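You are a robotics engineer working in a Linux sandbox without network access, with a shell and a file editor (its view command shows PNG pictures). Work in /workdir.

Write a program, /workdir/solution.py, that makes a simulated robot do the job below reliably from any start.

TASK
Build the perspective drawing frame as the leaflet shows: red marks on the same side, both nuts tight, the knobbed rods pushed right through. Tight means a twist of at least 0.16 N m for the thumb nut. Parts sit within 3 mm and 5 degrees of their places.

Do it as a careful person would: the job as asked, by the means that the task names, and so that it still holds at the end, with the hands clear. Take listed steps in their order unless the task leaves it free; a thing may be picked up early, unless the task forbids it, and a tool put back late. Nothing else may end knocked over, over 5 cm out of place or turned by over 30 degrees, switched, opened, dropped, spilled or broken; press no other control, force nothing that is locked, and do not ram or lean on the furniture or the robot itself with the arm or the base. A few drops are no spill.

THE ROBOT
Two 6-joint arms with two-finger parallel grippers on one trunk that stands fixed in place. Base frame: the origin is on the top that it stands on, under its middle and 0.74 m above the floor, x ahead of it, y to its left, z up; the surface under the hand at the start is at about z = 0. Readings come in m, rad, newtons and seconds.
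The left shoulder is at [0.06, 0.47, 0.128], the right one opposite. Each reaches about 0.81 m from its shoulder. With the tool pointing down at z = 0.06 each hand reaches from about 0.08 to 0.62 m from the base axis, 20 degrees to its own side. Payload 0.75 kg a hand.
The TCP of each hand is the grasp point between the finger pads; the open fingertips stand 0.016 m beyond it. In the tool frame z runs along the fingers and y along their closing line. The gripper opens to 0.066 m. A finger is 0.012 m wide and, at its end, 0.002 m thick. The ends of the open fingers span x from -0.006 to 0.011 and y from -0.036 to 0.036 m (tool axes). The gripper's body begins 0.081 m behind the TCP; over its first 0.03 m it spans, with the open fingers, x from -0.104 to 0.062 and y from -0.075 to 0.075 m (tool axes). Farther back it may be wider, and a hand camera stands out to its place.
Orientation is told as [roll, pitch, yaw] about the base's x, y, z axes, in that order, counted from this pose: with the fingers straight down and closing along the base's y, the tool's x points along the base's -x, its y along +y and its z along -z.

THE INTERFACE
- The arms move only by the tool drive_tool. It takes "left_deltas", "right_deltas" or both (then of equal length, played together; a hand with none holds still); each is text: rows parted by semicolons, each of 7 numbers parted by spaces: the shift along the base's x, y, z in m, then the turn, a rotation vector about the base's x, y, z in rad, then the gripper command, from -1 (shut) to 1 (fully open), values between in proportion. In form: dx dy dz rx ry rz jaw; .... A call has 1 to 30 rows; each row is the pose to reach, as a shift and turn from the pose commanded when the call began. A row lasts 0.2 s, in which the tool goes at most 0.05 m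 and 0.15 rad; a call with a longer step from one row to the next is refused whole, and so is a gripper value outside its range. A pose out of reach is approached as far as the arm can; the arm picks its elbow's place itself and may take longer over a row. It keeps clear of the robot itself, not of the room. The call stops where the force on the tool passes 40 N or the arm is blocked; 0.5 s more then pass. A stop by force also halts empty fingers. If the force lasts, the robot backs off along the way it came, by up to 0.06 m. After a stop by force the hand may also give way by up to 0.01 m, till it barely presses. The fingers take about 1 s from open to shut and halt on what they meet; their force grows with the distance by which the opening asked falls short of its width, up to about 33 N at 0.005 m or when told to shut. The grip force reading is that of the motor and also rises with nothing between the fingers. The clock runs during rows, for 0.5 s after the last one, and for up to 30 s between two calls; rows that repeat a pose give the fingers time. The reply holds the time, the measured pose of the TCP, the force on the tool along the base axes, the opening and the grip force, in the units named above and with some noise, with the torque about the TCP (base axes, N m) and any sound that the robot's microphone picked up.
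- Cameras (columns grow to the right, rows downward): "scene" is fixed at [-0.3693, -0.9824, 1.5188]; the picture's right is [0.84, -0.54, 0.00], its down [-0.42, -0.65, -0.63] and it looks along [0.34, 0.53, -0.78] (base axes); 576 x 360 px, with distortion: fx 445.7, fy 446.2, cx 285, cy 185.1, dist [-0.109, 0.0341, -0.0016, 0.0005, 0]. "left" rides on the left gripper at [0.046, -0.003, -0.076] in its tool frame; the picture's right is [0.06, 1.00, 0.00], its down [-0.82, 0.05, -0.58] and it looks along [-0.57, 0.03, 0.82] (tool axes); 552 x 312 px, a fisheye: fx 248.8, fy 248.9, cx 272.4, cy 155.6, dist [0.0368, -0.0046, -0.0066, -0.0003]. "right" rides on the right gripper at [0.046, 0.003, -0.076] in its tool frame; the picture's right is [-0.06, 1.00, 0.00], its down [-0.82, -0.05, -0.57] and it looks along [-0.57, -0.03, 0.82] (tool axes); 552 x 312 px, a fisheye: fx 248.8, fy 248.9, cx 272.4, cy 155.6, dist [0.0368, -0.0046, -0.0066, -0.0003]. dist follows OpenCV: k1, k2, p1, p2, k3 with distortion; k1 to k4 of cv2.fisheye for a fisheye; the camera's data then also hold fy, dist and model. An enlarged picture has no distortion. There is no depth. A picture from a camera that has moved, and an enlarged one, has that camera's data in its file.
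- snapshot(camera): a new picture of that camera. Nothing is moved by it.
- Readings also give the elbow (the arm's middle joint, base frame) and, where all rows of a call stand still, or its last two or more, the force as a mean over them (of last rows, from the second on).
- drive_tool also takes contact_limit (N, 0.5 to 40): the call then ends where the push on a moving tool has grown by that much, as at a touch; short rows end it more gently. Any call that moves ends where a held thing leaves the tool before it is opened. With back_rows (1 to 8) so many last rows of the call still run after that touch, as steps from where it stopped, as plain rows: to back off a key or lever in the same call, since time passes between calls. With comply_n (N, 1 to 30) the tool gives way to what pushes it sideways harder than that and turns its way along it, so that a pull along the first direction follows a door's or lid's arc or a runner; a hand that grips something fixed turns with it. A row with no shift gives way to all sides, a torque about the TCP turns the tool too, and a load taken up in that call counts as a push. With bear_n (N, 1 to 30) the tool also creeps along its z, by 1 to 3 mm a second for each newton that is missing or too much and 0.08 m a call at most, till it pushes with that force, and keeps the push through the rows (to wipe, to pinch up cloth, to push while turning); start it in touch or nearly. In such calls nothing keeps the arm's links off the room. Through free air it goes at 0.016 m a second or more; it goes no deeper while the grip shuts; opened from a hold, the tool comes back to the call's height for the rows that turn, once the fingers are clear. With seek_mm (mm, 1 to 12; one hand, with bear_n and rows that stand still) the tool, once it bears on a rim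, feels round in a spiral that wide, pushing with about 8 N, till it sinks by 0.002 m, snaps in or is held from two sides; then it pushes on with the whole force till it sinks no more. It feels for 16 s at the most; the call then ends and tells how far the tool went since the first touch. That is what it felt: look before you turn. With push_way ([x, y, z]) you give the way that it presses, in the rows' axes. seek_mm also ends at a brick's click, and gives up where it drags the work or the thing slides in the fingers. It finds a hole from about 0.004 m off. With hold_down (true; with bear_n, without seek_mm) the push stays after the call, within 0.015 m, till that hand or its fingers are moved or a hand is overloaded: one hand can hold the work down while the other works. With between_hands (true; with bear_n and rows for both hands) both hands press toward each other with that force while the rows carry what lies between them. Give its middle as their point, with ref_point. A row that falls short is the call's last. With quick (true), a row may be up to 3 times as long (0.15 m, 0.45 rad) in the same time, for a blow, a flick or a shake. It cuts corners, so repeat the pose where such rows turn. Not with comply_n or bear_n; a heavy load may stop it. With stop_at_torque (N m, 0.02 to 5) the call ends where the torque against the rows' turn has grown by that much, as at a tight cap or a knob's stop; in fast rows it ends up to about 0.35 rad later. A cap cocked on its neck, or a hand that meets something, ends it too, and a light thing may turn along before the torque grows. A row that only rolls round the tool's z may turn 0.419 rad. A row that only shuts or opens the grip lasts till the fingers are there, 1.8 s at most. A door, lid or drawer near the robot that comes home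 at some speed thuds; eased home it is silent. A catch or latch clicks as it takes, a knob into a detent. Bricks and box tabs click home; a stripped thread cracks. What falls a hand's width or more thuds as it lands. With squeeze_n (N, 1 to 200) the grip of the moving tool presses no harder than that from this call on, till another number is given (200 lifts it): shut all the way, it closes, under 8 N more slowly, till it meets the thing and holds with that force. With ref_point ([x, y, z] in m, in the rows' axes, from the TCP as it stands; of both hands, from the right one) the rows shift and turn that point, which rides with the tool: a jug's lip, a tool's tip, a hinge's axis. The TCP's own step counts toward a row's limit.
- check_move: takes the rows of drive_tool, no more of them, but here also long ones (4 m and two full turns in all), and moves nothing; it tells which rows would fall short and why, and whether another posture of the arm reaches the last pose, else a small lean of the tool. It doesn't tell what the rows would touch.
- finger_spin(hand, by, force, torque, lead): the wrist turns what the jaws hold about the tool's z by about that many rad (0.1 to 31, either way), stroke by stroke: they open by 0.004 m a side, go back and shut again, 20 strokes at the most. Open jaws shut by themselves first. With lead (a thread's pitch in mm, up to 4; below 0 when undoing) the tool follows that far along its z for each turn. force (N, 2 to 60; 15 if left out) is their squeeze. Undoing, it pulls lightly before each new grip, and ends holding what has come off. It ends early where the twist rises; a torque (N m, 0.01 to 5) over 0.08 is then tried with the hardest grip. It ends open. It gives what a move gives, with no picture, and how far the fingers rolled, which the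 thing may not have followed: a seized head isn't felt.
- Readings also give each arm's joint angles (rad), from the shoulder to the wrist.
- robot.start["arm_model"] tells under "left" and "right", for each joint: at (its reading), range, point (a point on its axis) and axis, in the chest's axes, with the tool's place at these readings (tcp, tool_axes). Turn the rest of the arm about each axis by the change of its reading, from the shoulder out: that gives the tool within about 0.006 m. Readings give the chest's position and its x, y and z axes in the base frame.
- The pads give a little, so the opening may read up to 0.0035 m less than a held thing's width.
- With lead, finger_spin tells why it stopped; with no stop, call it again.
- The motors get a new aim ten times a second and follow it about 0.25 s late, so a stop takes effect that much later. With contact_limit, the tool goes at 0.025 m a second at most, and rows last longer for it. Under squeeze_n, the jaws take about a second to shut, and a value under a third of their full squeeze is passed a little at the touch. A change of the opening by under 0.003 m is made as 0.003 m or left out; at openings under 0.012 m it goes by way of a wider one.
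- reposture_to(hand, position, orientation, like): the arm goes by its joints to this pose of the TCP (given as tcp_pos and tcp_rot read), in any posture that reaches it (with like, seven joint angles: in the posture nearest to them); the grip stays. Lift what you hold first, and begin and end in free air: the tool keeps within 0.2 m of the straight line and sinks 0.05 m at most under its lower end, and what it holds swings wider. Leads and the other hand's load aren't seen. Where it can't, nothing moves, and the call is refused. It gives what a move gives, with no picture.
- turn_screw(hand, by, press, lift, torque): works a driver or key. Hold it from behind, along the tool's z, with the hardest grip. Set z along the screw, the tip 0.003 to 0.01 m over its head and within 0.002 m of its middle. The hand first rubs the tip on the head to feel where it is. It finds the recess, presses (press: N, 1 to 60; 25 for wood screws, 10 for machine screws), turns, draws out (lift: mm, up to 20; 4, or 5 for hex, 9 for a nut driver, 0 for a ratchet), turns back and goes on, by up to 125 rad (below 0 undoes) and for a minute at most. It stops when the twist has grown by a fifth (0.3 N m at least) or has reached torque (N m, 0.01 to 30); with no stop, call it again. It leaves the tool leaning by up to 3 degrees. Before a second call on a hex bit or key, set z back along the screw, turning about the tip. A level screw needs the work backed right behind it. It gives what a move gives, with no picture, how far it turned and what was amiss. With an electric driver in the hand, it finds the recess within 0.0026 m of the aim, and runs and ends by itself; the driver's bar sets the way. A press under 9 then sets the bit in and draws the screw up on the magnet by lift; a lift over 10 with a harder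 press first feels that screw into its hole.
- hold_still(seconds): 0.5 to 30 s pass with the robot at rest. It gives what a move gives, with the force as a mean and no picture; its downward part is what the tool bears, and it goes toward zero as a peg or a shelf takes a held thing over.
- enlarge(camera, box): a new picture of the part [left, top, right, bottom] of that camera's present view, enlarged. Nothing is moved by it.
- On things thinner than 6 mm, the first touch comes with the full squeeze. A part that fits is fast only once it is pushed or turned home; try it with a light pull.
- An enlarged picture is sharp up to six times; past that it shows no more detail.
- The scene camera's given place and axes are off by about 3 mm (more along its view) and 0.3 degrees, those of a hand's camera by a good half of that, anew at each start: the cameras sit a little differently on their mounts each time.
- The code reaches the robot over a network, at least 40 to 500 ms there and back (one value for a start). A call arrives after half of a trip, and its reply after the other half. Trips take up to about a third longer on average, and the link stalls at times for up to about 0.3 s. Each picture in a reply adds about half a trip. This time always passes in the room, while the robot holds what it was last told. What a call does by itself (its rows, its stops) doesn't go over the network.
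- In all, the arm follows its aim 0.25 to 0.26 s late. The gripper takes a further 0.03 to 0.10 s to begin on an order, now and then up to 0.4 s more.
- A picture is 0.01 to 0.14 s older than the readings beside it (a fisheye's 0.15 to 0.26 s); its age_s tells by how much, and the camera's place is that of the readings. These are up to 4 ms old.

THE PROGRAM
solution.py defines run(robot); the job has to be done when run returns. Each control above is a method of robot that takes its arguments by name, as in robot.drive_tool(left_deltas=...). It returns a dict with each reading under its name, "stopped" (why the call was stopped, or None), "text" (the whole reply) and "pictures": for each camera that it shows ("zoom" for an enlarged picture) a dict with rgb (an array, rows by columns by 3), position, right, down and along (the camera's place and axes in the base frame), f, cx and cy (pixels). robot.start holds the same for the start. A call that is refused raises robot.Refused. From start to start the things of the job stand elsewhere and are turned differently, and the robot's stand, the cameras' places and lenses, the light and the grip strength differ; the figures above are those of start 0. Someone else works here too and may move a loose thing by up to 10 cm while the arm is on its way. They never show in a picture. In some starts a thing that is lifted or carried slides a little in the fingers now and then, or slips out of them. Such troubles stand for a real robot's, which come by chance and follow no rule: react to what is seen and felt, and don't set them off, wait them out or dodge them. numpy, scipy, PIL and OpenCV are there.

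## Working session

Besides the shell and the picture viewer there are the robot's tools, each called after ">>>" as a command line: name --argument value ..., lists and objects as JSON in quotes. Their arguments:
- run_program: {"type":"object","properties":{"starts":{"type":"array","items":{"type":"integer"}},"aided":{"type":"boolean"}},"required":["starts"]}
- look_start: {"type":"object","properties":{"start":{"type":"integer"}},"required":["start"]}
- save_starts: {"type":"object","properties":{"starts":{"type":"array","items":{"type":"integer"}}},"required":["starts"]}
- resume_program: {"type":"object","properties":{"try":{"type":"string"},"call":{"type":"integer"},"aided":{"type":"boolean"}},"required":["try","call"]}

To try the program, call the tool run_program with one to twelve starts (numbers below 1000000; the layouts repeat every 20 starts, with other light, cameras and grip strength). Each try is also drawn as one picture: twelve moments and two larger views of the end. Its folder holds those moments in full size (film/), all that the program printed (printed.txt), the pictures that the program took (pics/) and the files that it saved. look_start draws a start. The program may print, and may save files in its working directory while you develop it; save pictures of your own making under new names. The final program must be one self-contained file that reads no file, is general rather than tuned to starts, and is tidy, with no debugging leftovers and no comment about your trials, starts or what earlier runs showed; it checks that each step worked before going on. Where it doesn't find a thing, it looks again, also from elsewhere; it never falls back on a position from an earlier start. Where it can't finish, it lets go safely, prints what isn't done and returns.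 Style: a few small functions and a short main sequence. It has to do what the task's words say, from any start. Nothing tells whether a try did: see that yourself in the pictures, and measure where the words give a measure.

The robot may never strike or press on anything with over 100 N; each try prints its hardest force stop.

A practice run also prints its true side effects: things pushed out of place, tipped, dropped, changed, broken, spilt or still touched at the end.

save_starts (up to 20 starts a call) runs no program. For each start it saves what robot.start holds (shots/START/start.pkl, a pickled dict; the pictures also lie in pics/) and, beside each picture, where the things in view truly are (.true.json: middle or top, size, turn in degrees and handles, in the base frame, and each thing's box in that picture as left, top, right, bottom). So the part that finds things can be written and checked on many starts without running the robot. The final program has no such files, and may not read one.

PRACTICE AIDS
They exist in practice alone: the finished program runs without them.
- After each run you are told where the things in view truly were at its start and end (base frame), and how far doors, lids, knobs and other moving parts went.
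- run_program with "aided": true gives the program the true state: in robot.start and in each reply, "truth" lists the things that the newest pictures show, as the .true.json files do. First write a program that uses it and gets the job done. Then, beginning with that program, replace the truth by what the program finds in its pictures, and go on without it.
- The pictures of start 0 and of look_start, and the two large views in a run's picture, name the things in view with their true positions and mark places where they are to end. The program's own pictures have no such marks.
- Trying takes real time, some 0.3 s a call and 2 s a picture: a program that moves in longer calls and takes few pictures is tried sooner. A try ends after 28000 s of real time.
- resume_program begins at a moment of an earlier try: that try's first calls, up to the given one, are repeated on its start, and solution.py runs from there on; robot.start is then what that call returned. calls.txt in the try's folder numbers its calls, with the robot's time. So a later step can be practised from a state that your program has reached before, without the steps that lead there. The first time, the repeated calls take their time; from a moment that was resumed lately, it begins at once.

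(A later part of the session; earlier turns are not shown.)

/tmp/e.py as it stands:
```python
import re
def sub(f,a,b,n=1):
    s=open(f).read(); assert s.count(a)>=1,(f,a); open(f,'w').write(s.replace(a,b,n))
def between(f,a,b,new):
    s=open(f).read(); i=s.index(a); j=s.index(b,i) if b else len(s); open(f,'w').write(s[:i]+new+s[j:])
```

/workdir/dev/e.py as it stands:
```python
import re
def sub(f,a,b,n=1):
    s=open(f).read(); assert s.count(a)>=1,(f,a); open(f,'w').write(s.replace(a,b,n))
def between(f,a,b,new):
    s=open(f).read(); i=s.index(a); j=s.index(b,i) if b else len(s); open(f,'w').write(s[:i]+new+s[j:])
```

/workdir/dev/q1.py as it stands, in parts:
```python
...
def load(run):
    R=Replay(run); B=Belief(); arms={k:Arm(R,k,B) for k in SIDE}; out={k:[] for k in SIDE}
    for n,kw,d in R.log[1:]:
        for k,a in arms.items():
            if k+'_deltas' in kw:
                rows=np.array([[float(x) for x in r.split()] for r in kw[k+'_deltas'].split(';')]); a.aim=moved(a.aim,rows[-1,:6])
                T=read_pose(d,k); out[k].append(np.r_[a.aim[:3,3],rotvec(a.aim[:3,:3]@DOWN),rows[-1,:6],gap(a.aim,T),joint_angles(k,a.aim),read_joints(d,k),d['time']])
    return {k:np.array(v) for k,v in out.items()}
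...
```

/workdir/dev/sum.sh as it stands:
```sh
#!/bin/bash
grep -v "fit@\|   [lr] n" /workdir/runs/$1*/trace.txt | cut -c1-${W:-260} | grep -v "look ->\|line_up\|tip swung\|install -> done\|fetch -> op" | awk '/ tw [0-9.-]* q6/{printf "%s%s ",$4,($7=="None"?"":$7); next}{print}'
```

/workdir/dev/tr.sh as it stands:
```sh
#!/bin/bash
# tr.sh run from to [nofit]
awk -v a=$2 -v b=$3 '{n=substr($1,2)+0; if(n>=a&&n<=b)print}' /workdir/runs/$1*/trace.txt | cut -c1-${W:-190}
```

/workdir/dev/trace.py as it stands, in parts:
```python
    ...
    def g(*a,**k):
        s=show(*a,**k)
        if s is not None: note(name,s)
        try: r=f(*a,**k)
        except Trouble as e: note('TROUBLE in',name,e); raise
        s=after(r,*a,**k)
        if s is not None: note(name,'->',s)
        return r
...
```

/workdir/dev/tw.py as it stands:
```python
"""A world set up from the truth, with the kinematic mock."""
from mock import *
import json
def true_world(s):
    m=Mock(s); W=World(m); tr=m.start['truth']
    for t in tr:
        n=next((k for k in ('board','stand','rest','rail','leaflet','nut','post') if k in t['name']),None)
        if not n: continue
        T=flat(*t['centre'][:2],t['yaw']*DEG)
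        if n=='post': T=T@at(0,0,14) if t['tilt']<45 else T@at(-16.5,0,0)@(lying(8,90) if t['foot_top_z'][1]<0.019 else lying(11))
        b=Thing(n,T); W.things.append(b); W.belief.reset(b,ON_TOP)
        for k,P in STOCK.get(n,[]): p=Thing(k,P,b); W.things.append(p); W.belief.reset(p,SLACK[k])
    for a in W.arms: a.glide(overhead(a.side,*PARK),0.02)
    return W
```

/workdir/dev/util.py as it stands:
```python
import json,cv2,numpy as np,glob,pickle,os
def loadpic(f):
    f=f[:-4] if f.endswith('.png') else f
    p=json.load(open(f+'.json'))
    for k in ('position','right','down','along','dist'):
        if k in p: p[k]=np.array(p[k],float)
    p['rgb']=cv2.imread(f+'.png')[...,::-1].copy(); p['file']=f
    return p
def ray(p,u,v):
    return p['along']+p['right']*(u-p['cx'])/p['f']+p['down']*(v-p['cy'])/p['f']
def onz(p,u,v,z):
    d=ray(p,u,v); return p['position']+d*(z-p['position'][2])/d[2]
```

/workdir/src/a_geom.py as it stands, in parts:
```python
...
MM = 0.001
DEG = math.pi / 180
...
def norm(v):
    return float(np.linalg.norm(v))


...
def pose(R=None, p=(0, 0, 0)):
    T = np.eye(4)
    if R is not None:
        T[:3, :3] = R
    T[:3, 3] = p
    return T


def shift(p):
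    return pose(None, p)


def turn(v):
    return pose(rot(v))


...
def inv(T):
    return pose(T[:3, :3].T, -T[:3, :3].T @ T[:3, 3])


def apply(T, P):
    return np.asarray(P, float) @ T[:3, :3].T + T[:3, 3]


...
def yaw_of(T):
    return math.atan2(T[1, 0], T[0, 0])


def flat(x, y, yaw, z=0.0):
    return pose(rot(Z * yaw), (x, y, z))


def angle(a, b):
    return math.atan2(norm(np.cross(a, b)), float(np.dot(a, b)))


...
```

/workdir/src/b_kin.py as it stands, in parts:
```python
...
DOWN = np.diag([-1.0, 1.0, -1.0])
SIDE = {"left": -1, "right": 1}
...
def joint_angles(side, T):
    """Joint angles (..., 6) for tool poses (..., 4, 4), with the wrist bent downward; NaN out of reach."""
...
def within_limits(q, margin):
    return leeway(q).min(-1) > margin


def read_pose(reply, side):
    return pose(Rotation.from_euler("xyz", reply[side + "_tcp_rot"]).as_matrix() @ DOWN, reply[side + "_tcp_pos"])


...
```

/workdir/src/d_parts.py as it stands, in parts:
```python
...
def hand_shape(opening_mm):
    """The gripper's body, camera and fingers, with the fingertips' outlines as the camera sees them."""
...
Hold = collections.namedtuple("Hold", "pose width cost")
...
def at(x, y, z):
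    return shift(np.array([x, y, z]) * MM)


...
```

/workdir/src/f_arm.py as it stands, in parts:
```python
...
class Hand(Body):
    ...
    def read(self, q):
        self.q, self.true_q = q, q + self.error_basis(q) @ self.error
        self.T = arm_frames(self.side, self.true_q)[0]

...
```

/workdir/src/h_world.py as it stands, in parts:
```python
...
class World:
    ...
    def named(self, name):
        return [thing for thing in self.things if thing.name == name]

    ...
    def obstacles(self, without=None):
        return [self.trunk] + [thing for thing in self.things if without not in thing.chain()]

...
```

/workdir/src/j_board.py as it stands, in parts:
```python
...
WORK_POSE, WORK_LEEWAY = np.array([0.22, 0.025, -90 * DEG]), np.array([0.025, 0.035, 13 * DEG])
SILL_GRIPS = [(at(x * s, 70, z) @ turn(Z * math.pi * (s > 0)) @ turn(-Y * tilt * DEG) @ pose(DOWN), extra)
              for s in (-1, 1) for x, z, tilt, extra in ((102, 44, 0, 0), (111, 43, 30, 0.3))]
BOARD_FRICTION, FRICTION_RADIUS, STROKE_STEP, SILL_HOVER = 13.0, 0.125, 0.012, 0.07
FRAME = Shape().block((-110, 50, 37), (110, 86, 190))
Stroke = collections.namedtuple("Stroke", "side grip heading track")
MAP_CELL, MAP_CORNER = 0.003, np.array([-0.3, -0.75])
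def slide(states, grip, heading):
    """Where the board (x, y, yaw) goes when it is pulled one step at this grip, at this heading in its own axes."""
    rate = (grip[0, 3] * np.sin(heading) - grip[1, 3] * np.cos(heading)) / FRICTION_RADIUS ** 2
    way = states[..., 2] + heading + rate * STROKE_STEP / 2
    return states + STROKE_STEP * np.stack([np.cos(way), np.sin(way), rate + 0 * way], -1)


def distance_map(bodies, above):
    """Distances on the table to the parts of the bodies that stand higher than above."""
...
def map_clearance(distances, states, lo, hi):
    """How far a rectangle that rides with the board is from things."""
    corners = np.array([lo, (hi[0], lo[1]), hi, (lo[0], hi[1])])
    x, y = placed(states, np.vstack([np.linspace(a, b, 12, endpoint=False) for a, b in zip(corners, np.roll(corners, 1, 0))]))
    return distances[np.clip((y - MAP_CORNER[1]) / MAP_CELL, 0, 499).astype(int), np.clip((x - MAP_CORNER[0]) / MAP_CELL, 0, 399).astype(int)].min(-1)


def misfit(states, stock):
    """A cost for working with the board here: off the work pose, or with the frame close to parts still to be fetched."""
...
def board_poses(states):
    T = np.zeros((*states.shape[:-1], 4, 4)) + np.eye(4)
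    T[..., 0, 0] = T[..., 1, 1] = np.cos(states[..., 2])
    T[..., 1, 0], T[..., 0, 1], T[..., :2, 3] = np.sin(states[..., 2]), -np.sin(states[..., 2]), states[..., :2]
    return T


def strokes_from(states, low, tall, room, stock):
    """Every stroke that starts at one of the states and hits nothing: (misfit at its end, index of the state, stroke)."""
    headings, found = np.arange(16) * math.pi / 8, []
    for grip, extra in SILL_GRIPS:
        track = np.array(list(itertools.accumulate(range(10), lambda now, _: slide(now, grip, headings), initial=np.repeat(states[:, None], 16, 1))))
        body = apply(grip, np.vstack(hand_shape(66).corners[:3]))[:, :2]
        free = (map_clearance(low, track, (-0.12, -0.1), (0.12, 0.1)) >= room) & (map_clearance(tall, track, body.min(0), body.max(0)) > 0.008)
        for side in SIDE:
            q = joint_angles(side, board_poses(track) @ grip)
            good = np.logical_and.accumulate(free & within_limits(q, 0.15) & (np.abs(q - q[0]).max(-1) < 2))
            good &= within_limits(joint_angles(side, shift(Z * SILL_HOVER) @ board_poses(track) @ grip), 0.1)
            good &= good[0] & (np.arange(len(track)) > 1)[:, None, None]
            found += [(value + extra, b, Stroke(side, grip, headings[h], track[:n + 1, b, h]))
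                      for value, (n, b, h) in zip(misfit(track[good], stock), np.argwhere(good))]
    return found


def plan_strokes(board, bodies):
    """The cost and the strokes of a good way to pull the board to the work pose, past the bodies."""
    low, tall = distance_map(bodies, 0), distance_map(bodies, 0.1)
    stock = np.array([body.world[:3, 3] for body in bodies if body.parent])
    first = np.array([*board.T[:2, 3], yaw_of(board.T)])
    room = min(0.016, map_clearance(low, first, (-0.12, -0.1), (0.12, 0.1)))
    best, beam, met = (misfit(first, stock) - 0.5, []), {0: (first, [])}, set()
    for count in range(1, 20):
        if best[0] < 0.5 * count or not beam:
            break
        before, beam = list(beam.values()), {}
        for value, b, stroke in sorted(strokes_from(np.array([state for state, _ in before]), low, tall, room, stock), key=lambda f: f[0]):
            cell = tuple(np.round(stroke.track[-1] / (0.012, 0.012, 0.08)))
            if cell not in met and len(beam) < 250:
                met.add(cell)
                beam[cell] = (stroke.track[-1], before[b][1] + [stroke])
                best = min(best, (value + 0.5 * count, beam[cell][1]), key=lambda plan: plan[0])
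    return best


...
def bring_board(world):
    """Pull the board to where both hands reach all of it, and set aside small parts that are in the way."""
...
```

```bash
cd /workdir; W=200 dev/sum.sh 025_start208 | head -70; echo; W=200 dev/sum.sh 025_start200 | head -40
```

```text
[26 50s] search -> board (368.6 -20.3 22.2) yaw 10.5 z (0.0 0.0 1.0)
[26 50s] search -> stand (368.2 195.8 15.2) yaw -90.9 z (0.0 -0.0 1.0)
[26 50s] search -> rest (344.2 -369.1 8.3) yaw -92.8 z (0.0 0.0 1.0)
[26 50s] search -> rail (222.3 -335.4 8.0) yaw -78.9 z (-0.0 -0.0 1.0)
[26 50s] search -> leaflet (671.1 -54.5 93.1) yaw -90.5 z (0.0 0.0 1.0)
[26 50s] search -> nut (478.4 -241.1 10.8) yaw -7.6 z (-0.0 -0.0 1.0)
[26 50s] search -> nut (478.4 -241.0 10.8) yaw -20.4 z (-0.0 -0.0 1.0)
[26 50s] search -> post (183.7 149.7 27.9) yaw 120.8 z (-0.0 -0.0 1.0)
[26 50s] bring_board 
[26 50s] pull left (373.4 -47.1) 11 to (349.8 -42.6) 13 tilt 30
[41 114s] TROUBLE in pull the board is not where it was
[41 114s] TROUBLE in bring_board the board is not where it was
[41 114s] recover keep=False
[66 166s] still_there -> board GONE
[66 166s] search -> board (366.2 -16.3 22.2) yaw 10.7 z (0.0 0.0 1.0)
[66 166s] bring_board 
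[66 166s] pull left (371.5 -44.6) 11 to (352.0 -30.6) 8 tilt 30
[80 224s] TROUBLE in pull the board is not where it was
[80 224s] TROUBLE in bring_board the board is not where it was
[80 224s] recover keep=False
[105 274s] bring_board 
[105 274s] pull right (363.8 -37.9) 7 to (360.0 -85.5) 29 tilt 0
[118 325s] pull -> board (352.8 -58.3 22.2) yaw 29.5 z (0.0 0.0 1.0)
[118 325s] pull right (367.0 -83.4) 30 to (349.3 -26.5) 5 tilt 30
[129 367s] pull -> board (347.4 -5.8 22.2) yaw 5.9 z (-0.0 0.0 1.0)
[129 367s] pull left (350.3 -34.4) 6 to (330.2 -47.4) 15 tilt 0
[144 426s] pull -> board (333.2 -20.4 22.2) yaw 14.4 z (0.0 -0.0 1.0)
[144 426s] pull left (340.4 -48.2) 14 to (346.1 -25.0) 3 tilt 30
[155 467s] pull -> board (340.5 5.5 22.2) yaw 3.0 z (-0.0 0.0 1.0)
[155 467s] pull left (342.0 -23.2) 3 to (239.4 -85.2) 14 tilt 0
[167 512s] TROUBLE in pull the board is not where it was
[167 512s] TROUBLE in bring_board the board is not where it was
[167 512s] recover keep=False
[192 562s] bring_board 
[192 562s] pull right (229.8 -85.1) 13 to (295.3 -113.2) -14 tilt 0
[195 587s] TROUBLE in pull the board is not where it was
[195 587s] TROUBLE in bring_board the board is not where it was
[195 587s] recover keep=False
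[222 645s] bring_board 
[222 645s] pull right (229.0 -84.4) 13 to (256.4 -107.6) -3 tilt 0
[225 671s] TROUBLE in pull the board is not where it was
[225 671s] TROUBLE in bring_board the board is not where it was
[227 680s] cpu 251.927486895

[26 54s] search -> board (271.6 -1.1 22.2) yaw 0.7 z (-0.0 -0.0 1.0)
[26 54s] search -> stand (338.1 212.1 15.2) yaw -92.0 z (0.0 -0.0 1.0)
[26 54s] search -> rest (361.7 -391.7 8.3) yaw -99.9 z (0.0 0.0 1.0)
[26 54s] search -> rail (143.5 -247.6 8.0) yaw 130.9 z (-0.0 -0.0 1.0)
[26 54s] search -> leaflet (639.3 -159.5 93.1) yaw -96.0 z (0.0 -0.0 1.0)
[26 54s] search -> nut (442.6 -141.8 10.8) yaw 42.7 z (-0.0 0.0 1.0)
[26 54s] search -> nut (469.6 -284.7 10.8) yaw 34.2 z (-0.0 -0.0 1.0)
[26 54s] search -> post (220.3 319.8 27.9) yaw 109.8 z (-0.0 -0.0 1.0)
[26 54s] bring_board 
[26 54s] pull left (271.9 -31.3) 1 to (237.3 -64.5) -3 tilt 0
[39 114s] pull -> board (261.3 -25.0 22.2) yaw -2.2 z (-0.0 0.0 1.0)
[39 114s] pull left (260.2 -53.7) -2 to (270.1 -7.0) -22 tilt 30
[51 163s] pull -> board (281.1 19.1 22.2) yaw -21.7 z (-0.0 0.0 1.0)
[51 163s] pull left (270.4 -7.6) -22 to (237.0 -21.0) -25 tilt 0
[63 212s] pull -> board (249.1 5.0 22.2) yaw -24.5 z (-0.0 -0.0 1.0)
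[63 212s] pull right (237.2 -21.2) -25 to (202.3 -69.5) -47 tilt 0
[79 273s] pull -> board (221.4 -50.6 22.2) yaw -48.2 z (-0.0 -0.0 1.0)
[79 273s] pull left (200.0 -69.7) -48 to (285.2 -108.8) -91 tilt 0
[92 325s] pull -> board (305.4 -85.1 22.2) yaw -87.7 z (0.0 -0.0 1.0)
[92 325s] pull right (276.7 -86.3) -88 to (212.2 -15.3) -98 tilt 30
[105 376s] TROUBLE in pull the board is not where it was
[105 376s] TROUBLE in bring_board the board is not where it was
[105 376s] recover keep=False
[131 434s] bring_board 
[132 448s] install ===== upright
[132 448s] fetch upright (375.6 280.2 80.3) yaw -92.1 z (0.0 -0.0 1.0) by left tilt 32 w 26 cost 3.7 cpu 183
[152 504s] peck upright (0.5 -0.3 3.0)
[155 512s] peck upright (1.3 -0.7 0.6)
[155 512s] enter -> 24 True (1.3 -0.7 19.6)
[158 515s] press_home -> False (0.2 -0.1 2.7)
[160 520s] TROUBLE in install the upright does not go into its seat
[160 520s] recover keep=True
[160 520s] install ===== upright
[168 536s] peck upright (1.5 -0.9 3.4)
[171 544s] peck upright (2.3 -1.4 3.4)
[174 551s] peck upright (1.2 0.3 2.3)
[174 551s] enter -> 24 True (1.2 0.3 21.3)
[177 555s] press_home -> True (0.0 -0.1 0.5)
[181 562s] SEATED upright [np.True_, np.True_] (0.3 -0.1 -0.1)(-0.1 0.1 0.0)
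[182 564s] install ===== upright
```

```bash
cd /workdir; W=210 dev/tr.sh 025_start208 26 41; W=210 dev/tr.sh 025_start208 74 80; W=210 dev/tr.sh 025_start208 161 167; W=210 dev/tr.sh 025_start200 99 105; python3 - <<'E'
import pickle
for run,rng in (('208',(26,170)),('200',(26,110))):
    L=pickle.load(open(f'/workdir/runs/025_start{run}/log.pkl','rb')); last=None
    for k,(n,kw,d) in enumerate(L):
        for t in d.get('truth') or []:
            if 'board' in t['name'] and (t['centre'],t['yaw'])!=last and rng[0]<=k<=rng[1]: last=(t['centre'],t['yaw']); print(run,k,last)
E
```

```text
[26 50s]    fit@26 right hand 0.98x264 moved (0.0 -0.0 -0.0)(0.0 0.0 0.0) 
[26 50s]    fit@17 board 0.98x117 moved (3.9 6.2 -9.2)(-0.7 0.2 -0.7) 
[26 50s]    fit@5 board 0.99x65 moved (35.8 25.7 -1.6)(1.5 -2.0 2.0) 
[26 50s]    fit@7 board 0.93x240 moved (-3.8 11.2 7.0)(0.6 -1.8 1.6) 
[26 50s]    fit@8 board 0.91x238 moved (-0.1 -0.2 0.2)(-0.1 -0.1 -0.0) 
[26 50s]    fit@10 board 0.99x281 moved (2.2 2.4 -3.9)(0.1 -0.7 0.0) 
[26 50s]    fit@19 board 0.98x314 moved (-5.8 5.3 2.0)(0.3 1.1 0.5) 
[26 50s]    fit@20 board 0.93x248 moved (-0.2 -0.1 -0.0)(-0.1 0.1 0.0) 
[26 50s]    fit@22 board 0.85x317 moved (-0.8 1.0 0.9)(0.0 0.2 -0.1) 
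[26 50s]    fit@26 board 0.00x0 moved (0.0 0.0 0.0)(0.0 0.0 0.0) REJECTED
[26 50s] search -> board (368.6 -20.3 22.2) yaw 10.5 z (0.0 0.0 1.0)
[26 50s]    fit@10 stand 0.93x205 moved (-0.0 0.0 1.2)(-0.1 -0.1 0.0) 
[26 50s]    fit@5 stand 1.00x34 moved (0.9 -0.0 0.8)(0.2 -0.1 -0.0) 
[26 50s]    fit@7 stand 1.00x86 moved (-0.8 0.1 -0.2)(-0.1 -0.0 0.0) 
[26 50s]    fit@8 stand 0.99x84 moved (0.0 -0.1 -0.1)(0.0 0.0 -0.0) 
[26 50s]    fit@12 stand 0.77x121 moved (-0.9 1.2 -0.8)(0.2 -0.0 0.0) 
[26 50s]    fit@14 stand 0.88x41 moved (-0.1 0.1 -0.3)(0.0 0.0 -0.0) 
[26 50s]    fit@19 stand 1.00x46 moved (1.0 -0.7 -0.4)(-0.1 -0.0 -0.1) 
[26 50s]    fit@20 stand 0.91x53 moved (-0.0 -0.1 -0.2)(-0.0 0.0 0.0) 
[26 50s]    fit@26 stand 0.00x0 moved (0.0 0.0 0.0)(0.0 0.0 0.0) REJECTED
[26 50s] search -> stand (368.2 195.8 15.2) yaw -90.9 z (0.0 -0.0 1.0)
[26 50s]    fit@24 rest 0.90x293 moved (0.0 -0.0 1.5)(0.1 0.0 0.0) 
[26 50s]    fit@8 rest 0.63x9 moved (-0.4 -0.3 0.1)(-0.0 0.0 -0.0) REJECTED
[26 50s]    fit@17 rest 0.92x97 moved (3.0 -1.6 0.8)(-0.4 -0.0 0.0) 
[26 50s]    fit@19 rest 0.87x69 moved (0.1 0.3 -0.3)(-0.0 0.0 -0.0) 
[26 50s]    fit@20 rest 0.97x38 moved (-0.1 0.1 -0.1)(-0.0 0.0 0.0) 
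[26 50s]    fit@22 rest 0.94x161 moved (0.8 -0.5 -0.0)(0.0 -0.1 0.0) 
[26 50s]    fit@26 rest 0.81x98 moved (0.0 0.5 0.1)(0.1 0.0 0.0) 
[26 50s] search -> rest (344.2 -369.1 8.3) yaw -92.8 z (0.0 0.0 1.0)
[26 50s]    fit@17 rail 0.99x293 moved (-0.1 -0.0 0.4)(0.1 -0.1 0.0) 
[26 50s]    fit@19 rail 1.00x102 moved (0.1 -0.0 0.1)(-0.0 0.0 -0.0) 
[26 50s]    fit@26 rail 0.86x194 moved (0.0 0.6 0.6)(0.1 0.0 -0.0) 
[26 50s] search -> rail (222.3 -335.4 8.0) yaw -78.9 z (-0.0 -0.0 1.0)
[26 50s]    fit@8 leaflet 0.95x269 moved (-0.3 1.1 -0.1)(0.0 0.0 -0.2) 
[26 50s]    fit@10 leaflet 0.98x100 moved (-0.7 0.9 -0.5)(0.1 -0.0 0.1) 
[26 50s]    fit@12 leaflet 0.88x34 moved (-0.0 -0.0 0.0)(0.0 0.0 0.0) 
[26 50s]    fit@19 leaflet 1.00x26 moved (2.4 0.2 1.5)(0.1 -0.1 0.0) 
[26 50s]    fit@20 leaflet 0.99x210 moved (-0.2 3.5 -0.3)(0.1 0.0 0.3) 
[26 50s]    fit@22 leaflet 1.00x140 moved (-0.4 -0.9 -0.1)(-0.0 -0.0 -0.1) 
[26 50s]    fit@24 leaflet 1.00x60 moved (0.0 0.0 0.0)(0.0 -0.0 -0.0) 
[26 50s]    fit@26 leaflet 0.00x0 moved (0.0 0.0 0.0)(0.0 0.0 0.0) REJECTED
[26 50s] search -> leaflet (671.1 -54.5 93.1) yaw -90.5 z (0.0 0.0 1.0)
[26 50s]    fit@22 nut 0.87x31 moved (-0.1 -0.0 0.0)(0.0 -0.0 -0.0) 
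[26 50s]    fit@8 nut 0.82x13 moved (-0.1 -0.0 -0.0)(0.0 0.0 -0.0) 
[26 50s]    fit@24 nut 0.84x32 moved (0.1 0.0 0.1)(0.0 -0.0 -0.0) 
[26 50s]    fit@26 nut 0.00x0 moved (0.0 0.0 0.0)(0.0 0.0 0.0) REJECTED
[26 50s] search -> nut (478.4 -241.1 10.8) yaw -7.6 z (-0.0 -0.0 1.0)
[26 50s]    fit@22 nut 0.84x30 moved (-0.2 -0.0 0.1)(0.0 -0.0 0.0) 
[26 50s]    fit@8 nut 0.82x13 moved (-0.1 -0.0 -0.1)(0.0 0.0 -0.0) 
[26 50s]    fit@24 nut 0.82x32 moved (-0.2 0.0 0.0)(-0.0 -0.0 0.0) 
[26 50s]    fit@26 nut 0.00x0 moved (0.0 0.0 0.0)(0.0 0.0 0.0) REJECTED
[26 50s] search -> nut (478.4 -241.0 10.8) yaw -20.4 z (-0.0 -0.0 1.0)
[26 50s]    fit@7 post 1.00x44 moved (-0.0 -0.0 0.0)(-0.0 0.0 -0.3) 
[26 50s]    fit@5 post 1.00x39 moved (0.2 -0.1 0.7)(-0.1 -0.0 -0.1) 
[26 50s]    fit@14 post 0.47x9 moved (0.4 -0.2 0.3)(-0.0 -0.0 -0.0) REJECTED
[26 50s]    fit@19 post 0.77x31 moved (0.3 -0.0 -0.0)(-0.0 -0.0 -0.3) 
[26 50s]    fit@20 post 0.74x22 moved (-0.0 0.0 -0.0)(-0.0 -0.0 -0.0) 
[26 50s]    fit@26 post 0.00x0 moved (0.0 0.0 0.0)(0.0 0.0 0.0) REJECTED
[26 50s] search -> post (183.7 149.7 27.9) yaw 120.8 z (-0.0 -0.0 1.0)
[26 50s] bring_board 
[26 50s] pull left (373.4 -47.1) 11 to (349.8 -42.6) 13 tilt 30
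[27 83s]    r n6 to (200.0 -420.0 290.0) miss (-0.2 0.1 0.1)(-0.0 -0.0 0.7) F(2.2 -0.6 3.0) op 65.9  
[29 91s]    l n32 to (251.4 1.2 113.0) miss (-3.1 -3.1 -2.4)(-0.3 -0.1 -0.2) F(1.0 2.6 1.4) op 65.9  
[30 91s]    fit@30 board 0.99x384 moved (0.4 0.1 -3.2)(-0.1 0.5 0.4) 
[31 95s]    l n11 to (251.8 0.6 68.0) miss (1.6 1.0 -0.2)(0.4 0.1 0.0) F(0.6 0.1 1.9) op 65.9  
[32 98s]    l n9 to (251.8 0.6 68.0) miss (0.6 2.0 -2.5)(0.3 0.0 0.4) F(0.0 3.1 0.8) op 65.9  
[33 100s]    l n9 to (251.8 0.6 68.0) miss (0.4 -0.1 0.9)(0.0 -0.2 0.0) F(-1.1 0.2 0.9) op 65.9  
[34 100s]    fit@34 board 1.00x375 moved (-0.2 -0.6 -0.3)(0.0 0.0 -0.1) 
[35 104s]    l n13 to (251.8 0.1 43.0) miss (-0.1 -1.1 1.3)(0.2 -0.3 -0.1) F(1.2 0.5 3.5) op 65.9 push 
[37 108s]    l n4 to (226.5 0.2 44.4) miss (-42.9 -8.4 -0.8)(-0.2 1.4 -3.6) F(0.4 -0.4 0.8) op 0.0 push stopped in row 5 (left hand): the held thing left the tool; the commanded pose is now the measured one
[38 110s]    l n1 to (183.5 -8.2 43.5) miss (0.0 -0.0 0.0)(0.0 0.0 -0.1) F(0.1 -0.2 0.3) op 0.0 push 
[40 114s]    l n6 to (183.5 -8.1 113.5) miss (0.1 1.4 -2.7)(0.2 0.2 -0.1) F(-0.4 -0.3 -2.7) op 65.9  
[41 114s]    fit@41 board 0.27x310 moved (6.4 1.0 0.3)(-0.0 -0.0 1.7) REJECTED
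[41 114s] TROUBLE in pull the board is not where it was
[41 114s] TROUBLE in bring_board the board is not where it was
[41 114s] recover keep=False
[74 214s]    l n13 to (249.9 2.5 43.0) miss (-1.2 -1.1 1.3)(-0.2 -0.1 -0.1) F(-0.3 -0.8 4.8) op 65.7 push 
[76 219s]    l n4 to (231.5 21.8 44.5) miss (-24.5 0.1 -2.3)(0.9 1.1 -1.5) F(-0.2 -0.3 0.5) op 0.0 push stopped in row 5 (left hand): the held thing left the tool; the commanded pose is now the measured one
[77 220s]    l n1 to (207.1 21.9 42.2) miss (0.0 0.0 0.0)(0.0 0.0 0.0) F(-0.5 -0.9 0.1) op 0.0 push 
[79 224s]    l n6 to (207.2 22.5 112.4) miss (0.9 1.1 -2.7)(0.1 -0.3 0.2) F(0.2 0.8 -2.7) op 65.9  
[80 224s]    fit@80 board 0.42x274 moved (27.3 -5.5 0.2)(0.0 -0.0 0.8) REJECTED
[80 224s] TROUBLE in pull the board is not where it was
[80 224s] TROUBLE in bring_board the board is not where it was
[80 224s] recover keep=False
[161 500s]    l n14 to (439.8 52.4 44.0) miss (0.0 -1.0 -0.4)(-0.2 -0.1 0.1) F(1.4 -0.4 1.9) op 65.9 push 
[163 507s]    l n20 to (319.7 7.6 41.5) miss (6.0 4.9 0.4)(0.7 0.1 0.0) F(11.1 9.9 -0.9) op 61.1 push 
[164 508s]    l n1 to (325.7 12.5 42.0) miss (-11.8 -6.3 -0.1)(-0.3 0.3 -1.1) F(-6.3 5.8 0.1) op 60.3 push 
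[166 512s]    l n6 to (322.3 9.7 113.2) miss (0.9 0.7 -1.6)(0.1 -0.3 -0.0) F(0.5 0.1 -2.8) op 65.9  
[167 512s]    fit@167 board 0.26x268 moved (-4.0 0.7 -0.2)(0.0 0.0 -0.9) REJECTED
[167 512s] TROUBLE in pull the board is not where it was
[167 512s] TROUBLE in bring_board the board is not where it was
[167 512s] recover keep=False
[99 365s]    r n13 to (351.6 -193.4 43.0) miss (-0.7 -0.7 1.0)(0.4 0.2 -0.0) F(-2.0 -3.0 7.2) op 66.0 push 
[101 371s]    r n16 to (266.4 -134.4 44.1) miss (13.9 -7.8 -0.1)(0.3 -0.3 -2.5) F(11.9 -8.4 -2.2) op 59.9 push 
[102 372s]    r n1 to (280.3 -142.2 43.9) miss (-5.5 3.3 0.1)(0.4 0.5 0.4) F(-1.6 -0.3 5.0) op 60.0 push 
[104 376s]    r n6 to (277.6 -139.4 114.4) miss (-0.4 -0.8 -2.4)(-0.2 0.2 -0.1) F(0.0 -0.6 -3.9) op 66.0  
[105 376s]    fit@105 board 0.60x418 moved (-4.7 -31.5 -0.7)(-0.1 -0.1 -0.9) REJECTED
[105 376s] TROUBLE in pull the board is not where it was
[105 376s] TROUBLE in bring_board the board is not where it was
[105 376s] recover keep=False
208 26 ([0.371, -0.044, 0.019], 10.0)
208 37 ([0.369, -0.043, 0.019], 10.0)
208 76 ([0.362, -0.036, 0.019], 7.0)
208 114 ([0.364, -0.081, 0.019], 29.0)
208 115 ([0.364, -0.082, 0.019], 29.0)
208 125 ([0.347, -0.033, 0.019], 6.0)
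208 140 ([0.338, -0.045, 0.019], 14.0)
208 151 ([0.338, -0.02, 0.019], 3.0)
208 163 ([0.305, -0.058, 0.019], 10.0)
208 164 ([0.301, -0.064, 0.019], 12.0)
200 26 ([0.271, -0.028, 0.019], 1.0)
200 35 ([0.259, -0.051, 0.019], -1.0)
200 47 ([0.268, -0.004, 0.019], -21.0)
200 59 ([0.245, -0.014, 0.019], -23.0)
200 60 ([0.234, -0.019, 0.019], -24.0)
200 75 ([0.198, -0.068, 0.019], -47.0)
200 88 ([0.278, -0.081, 0.019], -87.0)
200 101 ([0.228, -0.041, 0.019], -100.0)
200 102 ([0.223, -0.037, 0.019], -100.0)
```

```bash
cd /workdir/dev; cat > pl.py <<'E'
from base import *
import pickle
for d in sorted(glob.glob('/workdir/runs/'+(sys.argv[1] if len(sys.argv)>1 else '')+'*/log.pkl')):
    L=pickle.load(open(d,'rb')); B=None; prev={}
    for k,(n,kw,r) in enumerate(L):
        for t in r.get('truth') or []:
            if 'board' in t['name']: B=flat(*t['centre'][:2],t['yaw']*DEG)
        if B is None or n!='drive_tool': continue
        for s in SIDE:
            H=read_pose(r,s); op=r[s+'_opening']
            if s in prev and 0.055<prev[s][2]<0.063 and prev[s][3]>15 and norm(H[:3,3]-prev[s][0][:3,3])>0.014:
                H0,B0,_,gf=prev[s]; a=(inv(B0)@H0)[:3,3]; b=(inv(B)@H)[:3,3]; m=B0[:3,:3].T@(H[:3,3]-H0[:3,3])
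                out=np.sign(a[0])
                print(d.split('/')[3],k,s[0],f'tilt {angle(H0[:3,2],-Z)/DEG:.0f} grip {gf:.0f} at {a[0]*1e3:.0f} {a[2]*1e3:.0f} move out {m[0]*out*1e3:.0f} y {m[1]*1e3:.0f} slip out {(b-a)[0]*out*1e3:.0f} F {norm(r[s+"_force"][:2]):.0f} Fz {r[s+"_force"][2]:.0f} op {op*1e3:.1f}',(r['stopped'] or '')[:50])
            prev[s]=(H,B,op,r[s+'_grasp_force'])
E
python3 pl.py
```

```text
010_start0 106 l tilt 1 grip 33 at -96 40 move out -4 y 15 slip out 0 F 16 Fz -0 op 60.2 
010_start0 107 l tilt 1 grip 33 at -96 40 move out -4 y 16 slip out 1 F 16 Fz 0 op 60.2 
010_start0 108 l tilt 2 grip 33 at -97 40 move out -3 y 16 slip out 1 F 16 Fz 0 op 60.2 
010_start0 109 l tilt 2 grip 34 at -98 40 move out -4 y 17 slip out 0 F 15 Fz -0 op 60.2 
010_start0 110 l tilt 2 grip 33 at -98 40 move out -4 y 16 slip out 2 F 18 Fz -0 op 60.2 
010_start0 111 l tilt 3 grip 32 at -100 40 move out -3 y 16 slip out 1 F 17 Fz -0 op 60.2 
010_start0 112 l tilt 2 grip 33 at -101 40 move out -3 y 15 slip out 0 F 17 Fz 1 op 60.2 
010_start0 113 l tilt 2 grip 33 at -101 40 move out -4 y 16 slip out 1 F 16 Fz -4 op 60.2 
010_start0 114 l tilt 3 grip 33 at -102 40 move out -4 y 16 slip out 1 F 17 Fz -1 op 60.2 
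014_start10 35 l tilt 2 grip 33 at -96 44 move out -6 y 68 slip out 5 F 17 Fz -6 op 60.2 
014_start10 49 l tilt 2 grip 33 at 105 43 move out 31 y -78 slip out 5 F 8 Fz 3 op 59.8 stopped in row 10 (left hand): the force on the to
014_start10 63 l tilt 2 grip 32 at 105 44 move out 36 y -115 slip out 9 F 15 Fz -2 op 59.8 
014_start10 79 l tilt 31 grip 33 at -109 44 move out -46 y 53 slip out -9 F 4 Fz 3 op 61.9 stopped in row 10 (left hand): the force on the to
014_start10 96 r tilt 2 grip 33 at 100 48 move out -23 y -48 slip out -9 F 7 Fz 1 op 59.8 stopped in row 14 (right hand): the arm was blocke
014_start10 109 r tilt 2 grip 33 at 100 45 move out -18 y -32 slip out -7 F 14 Fz -8 op 59.8 
014_start10 122 l tilt 2 grip 33 at -105 43 move out -54 y 35 slip out -21 F 14 Fz -7 op 61.2 
014_start11 39 l tilt 1 grip 33 at -99 46 move out 14 y -40 slip out 2 F 16 Fz -4 op 59.9 
014_start5 39 l tilt 29 grip 33 at -111 43 move out 15 y -88 slip out 4 F 14 Fz -4 op 59.8 
014_start5 56 r tilt 2 grip 33 at 107 44 move out -13 y -106 slip out -3 F 17 Fz 0 op 59.8 
017_start1 47 r tilt 3 grip 28 at 94 43 move out 28 y -67 slip out 8 F 12 Fz -6 op 59.9 
017_start1 60 l tilt 2 grip 28 at -100 45 move out 14 y -81 slip out 5 F 15 Fz -0 op 59.9 
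017_start10 35 l tilt 2 grip 33 at -96 42 move out -7 y 67 slip out 3 F 17 Fz -0 op 60.2 
017_start10 47 l tilt 2 grip 33 at 105 43 move out 12 y -209 slip out 11 F 16 Fz -7 op 59.8 
017_start10 60 l tilt 2 grip 33 at -101 42 move out -44 y 87 slip out 3 F 16 Fz 0 op 59.8 
017_start10 74 r tilt 2 grip 33 at 100 45 move out 31 y -115 slip out 10 F 13 Fz -6 op 59.8 
017_start11 36 l tilt 1 grip 33 at -99 46 move out 14 y -42 slip out 3 F 16 Fz -7 op 59.9 
017_start5 35 l tilt 30 grip 33 at -109 42 move out 14 y -84 slip out 3 F 15 Fz 1 op 59.8 
017_start5 50 r tilt 2 grip 33 at 107 43 move out -14 y -103 slip out -3 F 16 Fz 0 op 60.0 
025_start200 35 l tilt 3 grip 33 at 105 43 move out -10 y -28 slip out -1 F 12 Fz 2 op 59.9 stopped in row 10 (left hand): the arm was blocked
025_start200 47 l tilt 31 grip 33 at -101 44 move out -41 y 79 slip out 1 F 15 Fz -0 op 59.9 
025_start200 59 l tilt 2 grip 33 at 104 44 move out -17 y -20 slip out -2 F 15 Fz -1 op 59.9 
025_start200 75 r tilt 1 grip 34 at 97 43 move out 9 y -106 slip out 2 F 17 Fz -0 op 60.1 
025_start200 88 l tilt 2 grip 33 at -104 42 move out -159 y 74 slip out -30 F 22 Fz -1 op 61.0 
025_start200 101 r tilt 31 grip 33 at 113 44 move out -56 y -70 slip out -27 F 15 Fz -2 op 59.9 
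025_start208 37 l tilt 35 grip 20 at -112 52 move out 68 y 4 slip out 66 F 1 Fz 1 op 0.0 stopped in row 5 (left hand): the held thing left 
025_start208 76 l tilt 35 grip 20 at -113 51 move out 38 y 26 slip out 36 F 0 Fz 0 op 0.0 stopped in row 5 (left hand): the held thing left 
025_start208 114 r tilt 2 grip 20 at -102 43 move out 33 y -93 slip out 14 F 15 Fz -0 op 60.3 
025_start208 125 r tilt 29 grip 20 at -109 42 move out -50 y 89 slip out -8 F 12 Fz 2 op 60.1 stopped in row 12 (right hand): the force on the t
025_start208 140 l tilt 5 grip 20 at -99 44 move out 38 y -29 slip out 20 F 14 Fz -1 op 60.1 
025_start208 151 l tilt 35 grip 20 at -112 51 move out -28 y 42 slip out -9 F 17 Fz -0 op 60.1 
025_start208 163 l tilt 5 grip 20 at 104 40 move out -114 y -33 slip out -71 F 15 Fz -1 op 61.1 
025_start211 35 l tilt 1 grip 33 at -100 45 move out 13 y -41 slip out 3 F 15 Fz 1 op 59.8 
```

```bash
cd /workdir/dev; cat mock.py p1.py b1.py
```

```text
"""Kinematic stand-in for the robot: checks reach and code only."""
from base import *
import pickle,json,copy
class Mock:
    class Refused(Exception): pass
    def __init__(s,start):
        s.start=pickle.load(open(f'/workdir/shots/{start}/start.pkl','rb'))
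        s.start['truth']=json.load(open(f'/workdir/shots/{start}/pics/000_scene.true.json'))['things']
        s.T={k:read_pose(s.start,k) for k in SIDE}; s.q={k:read_joints(s.start,k) for k in SIDE}; s.jaw={k:OPEN for k in SIDE}; s.time=0; s.calls=0; s.shots=0
        s.mount={k:inv(s.T[k])@camera_pose(s.start['pictures'][k]) for k in SIDE}
    def reply(s):
        r=dict(stopped=None,text='',pictures={},time=s.time); s.calls+=1
        for k in SIDE:
            r[k+'_tcp_pos']=s.T[k][:3,3]; r[k+'_tcp_rot']=Rotation.from_matrix(s.T[k][:3,:3]@DOWN).as_euler('xyz'); r[k+'_joint angles']=np.insert(s.q[k],2,0)
            r[k+'_opening']=s.jaw[k]; r[k+'_force']=[0,0,0]; r[k+'_torque']=[0,0,0]; r[k+'_grasp_force']=0
        return r
    def drive_tool(s,**kw):
        for k in SIDE:
            if k+'_deltas' in kw:
                rows=np.array([[float(x) for x in r.split()] for r in kw[k+'_deltas'].split(';')]); T0=s.T[k]
                for r in rows:
                    T=moved(T0,r[:6]); q=joint_angles(k,T)
                    if np.isnan(q).any() or (q<JOINT_LOW).any() or (q>JOINT_HIGH).any() or np.abs(q-s.q[k]).max()>0.5: print('MOCK bad row',k,T[:3,3]*1e3,q,s.q[k])
                    if not np.isnan(q).any(): s.q[k]=q
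                    s.T[k]=T
                s.jaw[k]=(rows[-1,6]+1)/2*OPEN
        s.time+=0.2*len(rows)+0.7
        return s.reply()
    def enlarge(s,camera,box):
        s.shots+=1
        C=s.T[camera]@s.mount[camera] if camera in SIDE else camera_pose(s.start['pictures']['scene'])
        return dict(pictures=dict(zoom=dict(rgb=np.zeros((64,64,3),np.uint8),f=50,cx=32,cy=32,position=C[:3,3],right=C[:3,0],down=C[:3,1],along=C[:3,2])))
    def __getattr__(s,n): return lambda **kw:s.reply()
if __name__=='__main__':
    import os; os.chdir('/tmp'); G={}; exec(compile(open('/workdir/solution.py').read(),'/workdir/solution.py','exec'),G); m=Mock(int(sys.argv[1])); G['run'](m); print(m.time,m.calls,m.shots)
from tw import *
import traceback
S.DROOP[:]=0; S.dead_band=lambda s,q:np.zeros(6); S.STIFFNESS[:]=1e9
S.World.look=lambda self,arm,p,h,b:[True]*len(b)
S.note=S.f1=S.d6=lambda *a:None
S.run_down=lambda f,h:S.leave_nut(f,0,S.BACK); S.look_at_held=lambda *a:True; S.Fitting.look=lambda *a:True; S.World.fit=lambda *a:type('F',(),dict(share=1,seen=100)); S.persist=lambda w,a,*k:a(w,*k)
f0=S.fetch; out=[]
def tilt(h): return round(math.copysign(angle(h.pose[:3,2],-Z),-h.pose[2,0])/DEG)
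def fetch(W,part,c):
    W.robot.width=c.hold.width-0.002; out.append(f'{part.name[:3]}:{c.arm.side[0]}{tilt(c.hold)}/{c.cost:.1f}'); f0(W,part,c)
S.fetch=fetch
p0=S.put_down
def put_down(W,arm,goal): out.append(f'>({goal[0,3]*1e3:.0f},{goal[1,3]*1e3:.0f},{goal[2,3]*1e3:.0f})'); p0(W,arm,goal)
S.put_down=put_down
r0=Mock.reply
def reply(s):
    r=r0(s)
    for k in SIDE:
        if r[k+'_opening']<1e-4: r[k+'_opening']=getattr(s,'width') if 'width' in s.__dict__ else 0
    return r
Mock.reply=reply
for s in map(int,sys.argv[1:]):
    W=true_world(s); out.clear(); t0=time.time()
    try:
        S.bring_board(W); b=W.named('board')[0].T; out.append(f'B({b[0,3]*1e3:.0f},{b[1,3]*1e3:.0f},{yaw_of(b)/DEG:.0f}) {time.time()-t0:.0f}s'); S.build(W); S.true_up(W); S.withdraw(W)
    except S.Trouble as e: out.append('TROUBLE '+str(e))
    except Exception: traceback.print_exc()
    print(s,' '.join(out),f'| {time.time()-t0:.0f}s sim {W.robot.time:.0f}',flush=True)
from tw import *
for s in map(int,sys.argv[1:]):
    W=true_world(s); board=W.named('board')[0]; out=f'{s}'
    for skip in ((),('rail','nut','post')):
        t0=time.time(); c,st=plan_strokes(board,[W.trunk]+[t for t in W.things if t is not board and t.name not in skip])
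        e=st[-1].track[-1] if st else np.r_[board.T[:2,3],yaw_of(board.T)]
        out+=f' | {c:.1f} n{len(st)} ({e[0]*1e3:.0f},{e[1]*1e3:.0f},{wrap(e[2])/DEG:.0f}) {"".join(((k[0][0] if k.grip[2,2]<-0.99 else k[0][0].upper()) for k in st))} {time.time()-t0:.0f}s'
    print(out,flush=True)
```

```bash
cd /workdir; cat dev/tw.py; python3 - <<'E'
exec(open('/workdir/dev/e.py').read())
f='src/j_board.py'
between(f,"def strokes_from","def plan_strokes",'''def strokes_from(states, low, tall, room, stock):
    """Every stroke that starts at one of the states and hits nothing: (misfit at its end, index of the state, stroke).
    The fingers creep along the sill, so strokes go only a little way along it, and less toward its end."""
    headings, found = np.arange(16) * math.pi / 8, []
    for grip, extra in SILL_GRIPS:
        track = np.array(list(itertools.accumulate(range(10), lambda now, _: slide(now, grip, headings), initial=np.repeat(states[:, None], 16, 1))))
        outward = np.arange(len(track))[:, None, None] * STROKE_STEP * np.cos(headings) * np.sign(grip[0, 3])
        body = apply(grip, np.vstack(hand_shape(66).corners[:3]))[:, :2]
        free = (map_clearance(low, track, (-0.12, -0.1), (0.12, 0.1)) >= room) & (map_clearance(tall, track, body.min(0), body.max(0)) > 0.008)
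        free &= (-0.06 < outward) & (outward < 1.4 * (0.12 - abs(grip[0, 3])))
        for side in SIDE:
            q = joint_angles(side, board_poses(track) @ grip)
            good = np.logical_and.accumulate(free & within_limits(q, 0.15) & (np.abs(q - q[0]).max(-1) < 2))
            good &= within_limits(joint_angles(side, shift(Z * SILL_HOVER) @ board_poses(track) @ grip), 0.1)
            good &= good[0] & (np.arange(len(track)) > 1)[:, None, None]
            found += [(value + extra + abs(outward[n, 0, h]) / 0.1, b, Stroke(side, grip, headings[h], track[:n + 1, b, h]))
                      for value, (n, b, h) in zip(misfit(track[good], stock), np.argwhere(good))]
    return found


''')
E
cat > dev/b2.py <<'E'
from tw import *
def pull(W,board,st):
    state=np.array([*board.T[:2,3],yaw_of(board.T)]); g=st.grip.copy(); s=rng.uniform(0.2,0.6); low=distance_map(W.obstacles(board),0); c=1
    for a,b in zip(st.track,st.track[1:]):
        for _ in range(3):
            d=flat(*state)[:3,:3].T@((flat(*b)@st.grip)[:3,3]-(flat(*a)@st.grip)[:3,3])/3
            e=d*(1-s,1,0); g[0,3]+=d[0]*s; h=math.atan2(e[1],e[0])
            state=state+(slide(state,g,h)-state)*norm(e)/STROKE_STEP*(1,1,k)
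            c=min(c,map_clearance(low,state,(-0.12,-0.1),(0.12,0.1)))
    board.T=flat(*state); out.append((st.side[0] if st.grip[2,2]<-.99 else st.side[0].upper())+('!%.0f'%(c*1e3) if c<0.006 else ''))
S.pull=pull
def carry_to(W,part,carry,goals): part.T=goals[carry.goal]; out.append(f'[{part.name}]')
S.carry_to=carry_to
for s in map(int,sys.argv[1:]):
    W=true_world(s); rng=np.random.default_rng(s); out=[]; t0=time.time(); k=rng.uniform(0.85,1.05)
    S.bring_board(W); b=W.named('board')[0].T
    print(s,''.join(out),f'B({b[0,3]*1e3:.0f},{b[1,3]*1e3:.0f},{yaw_of(b)/DEG:.0f}) {time.time()-t0:.0f}s',flush=True)
E
cd dev; export OMP_NUM_THREADS=1; (timeout 560 python3 b2.py 8 0 2 4 6 10 12 14 16 18 > /tmp/a1 2>&1 & timeout 560 python3 b2.py 1 3 5 7 9 11 13 15 17 19 > /tmp/a2 2>&1; wait); cat /tmp/a1 /tmp/a2
```

```text
"""A world set up from the truth, with the kinematic mock."""
from mock import *
import json
def true_world(s):
    m=Mock(s); W=World(m); tr=m.start['truth']
    for t in tr:
        n=next((k for k in ('board','stand','rest','rail','leaflet','nut','post') if k in t['name']),None)
        if not n: continue
        T=flat(*t['centre'][:2],t['yaw']*DEG)
        if n=='post': T=T@at(0,0,14) if t['tilt']<45 else T@at(-16.5,0,0)@(lying(8,90) if t['foot_top_z'][1]<0.019 else lying(11))
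        b=Thing(n,T); W.things.append(b); W.belief.reset(b,ON_TOP)
        for k,P in STOCK.get(n,[]): p=Thing(k,P,b); W.things.append(p); W.belief.reset(p,SLACK[k])
    for a in W.arms: a.glide(overhead(a.side,*PARK),0.02)
    return W
8 llL!3l!3lllRl!0r!0rrrrlrl B(179,-6,-78) 244s
0 ll!0l!0r!0r!0 B(214,-46,-86) 94s
2 rllllrrrr B(237,12,-89) 3s
4 l!0lLR!0r!0lllrlrl B(241,28,-96) 4s
6 [post]R!3RrRrRrll B(228,29,-91) 11s
10 l!0l!0l!0l!0l!0R!0lrrrr!0r!0lllllllll B(208,23,-77) 22s
12 ll!0l!0rl!0r!0r!0r!0Rrr!0L!0l!0l!0r!0l B(232,-5,-95) 89s
14 lLrr B(232,40,-87) 2s
16 [nut]RllLllrllllr!3r!3rlRrrrlLllllll B(217,19,-106) 65s
1 [post][rail]lRrll B(208,18,-79) 3s
3 [rail][nut]lllrL!0r!3r!0r!0l!0r!0r!0l!0l!4 B(198,33,-87) 45s
5 rRlR!0r!3rrrrrllllllllll B(203,28,-85) 3s
7 lll!0l!0l!0l!3lR B(232,40,-75) 9s
9 rRrrRlLllllll B(223,21,-105) 3s
11 lrl B(231,11,-93) 1s
13 rrlrrrrrr!0r!0R!3r!0l!0l!0llrRrlrr B(224,29,-75) 31s
15 [nut] B(205,30,-90) 20s
17 [post]rrl!0l!0 B(375,-57,-88) 50s
19 rrrr!0r!0r!0r!0Rrr!0l!0ll B(225,11,-95) 56s
```

```bash
cd /workdir; cp src/j_board.py /tmp/j_board_old.py; python3 - <<'E'
exec(open('/workdir/dev/e.py').read())
f='src/j_board.py'
between(f,"SILL_GRIPS =","FRAME =",'''BOARD_GRIPS = [Hold(at(*rim) @ turn(Z * spin * DEG) @ turn(-Y * 18 * DEG) @ pose(DOWN) @ at(-3.2, 0, -10), wall * MM, 0)
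               for rim, wall in (((-91, 87, 37), 26), ((91, 87, 37), 26), ((0, -90.1, 25), 19.8)) for spin in (0, 180)]
BOARD_FRICTION, FRICTION_RADIUS, STROKE_STEP, BOARD_HOVER = 13.0, 0.125, 0.012, 0.07
''')
between(f,"def strokes_from","def plan_strokes",'''def strokes_from(states, low, tall, room, stock):
    """Every stroke that starts at one of the states and hits nothing: (misfit at its end, index of the state, stroke)."""
    headings, found = np.arange(16) * math.pi / 8, []
    for hold in BOARD_GRIPS:
        grip = hold.pose
        track = np.array(list(itertools.accumulate(range(12), lambda now, _: slide(now, grip, headings), initial=np.repeat(states[:, None], 16, 1))))
        body = apply(grip, np.vstack(hand_shape(66).corners[:3]))[:, :2]
        free = (map_clearance(low, track, (-0.12, -0.1), (0.12, 0.1)) >= room) & (map_clearance(tall, track, body.min(0), body.max(0)) > 0.008)
        for side in SIDE:
            q = joint_angles(side, board_poses(track) @ grip)
            good = np.logical_and.accumulate(free & within_limits(q, 0.15) & (np.abs(q - q[0]).max(-1) < 2))
            good &= within_limits(joint_angles(side, shift(Z * BOARD_HOVER) @ board_poses(track) @ grip), 0.1)
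            good &= good[0] & (np.arange(len(track)) > 1)[:, None, None]
            found += [(value, b, Stroke(side, hold, headings[h], track[:n + 1, b, h]))
                      for value, (n, b, h) in zip(misfit(track[good], stock), np.argwhere(good))]
    return found


''')
sub(f,'"side grip heading track"','"side hold heading track"')
f='dev/b2.py'
between(f,"def pull","S.pull=pull",'''def pull(W,board,st):
    state=np.array([*board.T[:2,3],yaw_of(board.T)]); g=st.hold.pose; low=distance_map(W.obstacles(board),0); c=1
    for a,b in zip(st.track,st.track[1:]):
        for _ in range(3):
            e=flat(*state)[:3,:3].T@((flat(*b)@g)[:3,3]-(flat(*a)@g)[:3,3])/3*0.93; h=math.atan2(e[1],e[0])
            state=state+(slide(state,g,h)-state)*norm(e)/STROKE_STEP*(1,1,k)
            c=min(c,map_clearance(low,state,(-0.12,-0.1),(0.12,0.1)))
    board.T=flat(*state); out.append(st.side[0]+'-0+'[int(np.sign(round(g[0,3]*20)))+1]+('!%.0f'%(c*1e3) if c<0.006 else ''))
''')
sub(f,"''.join(out)","' '.join(out)")
E
cd dev; export OMP_NUM_THREADS=1; (timeout 560 python3 b2.py 8 0 2 4 6 10 12 14 16 18 > /tmp/a1 2>&1 & timeout 560 python3 b2.py 1 3 5 7 9 11 13 15 17 19 > /tmp/a2 2>&1; wait); cat /tmp/a1 /tmp/a2
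```

```text
8 r0!0 r0!0 l+!0 l-!0 l+!0 [post] B(186,6,-73) 160s
1 [rail] l0 B(231,28,-92) 3s
3 [post] [rail] l0 l-!3 l+!0 B(225,48,-82) 23s
5 r0 B(230,5,-91) 1s
7 l0 l0 l+ l+!0 l-!0 l- B(224,36,-106) 6s
9 l0 B(230,31,-97) 0s
11 l- l+ B(222,32,-90) 1s
13 r+!0 l0!0 r0!0 r+!0 r0!0 l+!0 r+!0 l-!0 l+ r+ B(240,39,-84) 13s
15 [nut] B(205,30,-90) 20s
17 [post] r0 r-!0 l-!0 r+!0 l- l+ B(189,38,-86) 88s
19 r+ r- l0 r- l- l+!4 r+ r0 B(214,15,-87) 40s
```

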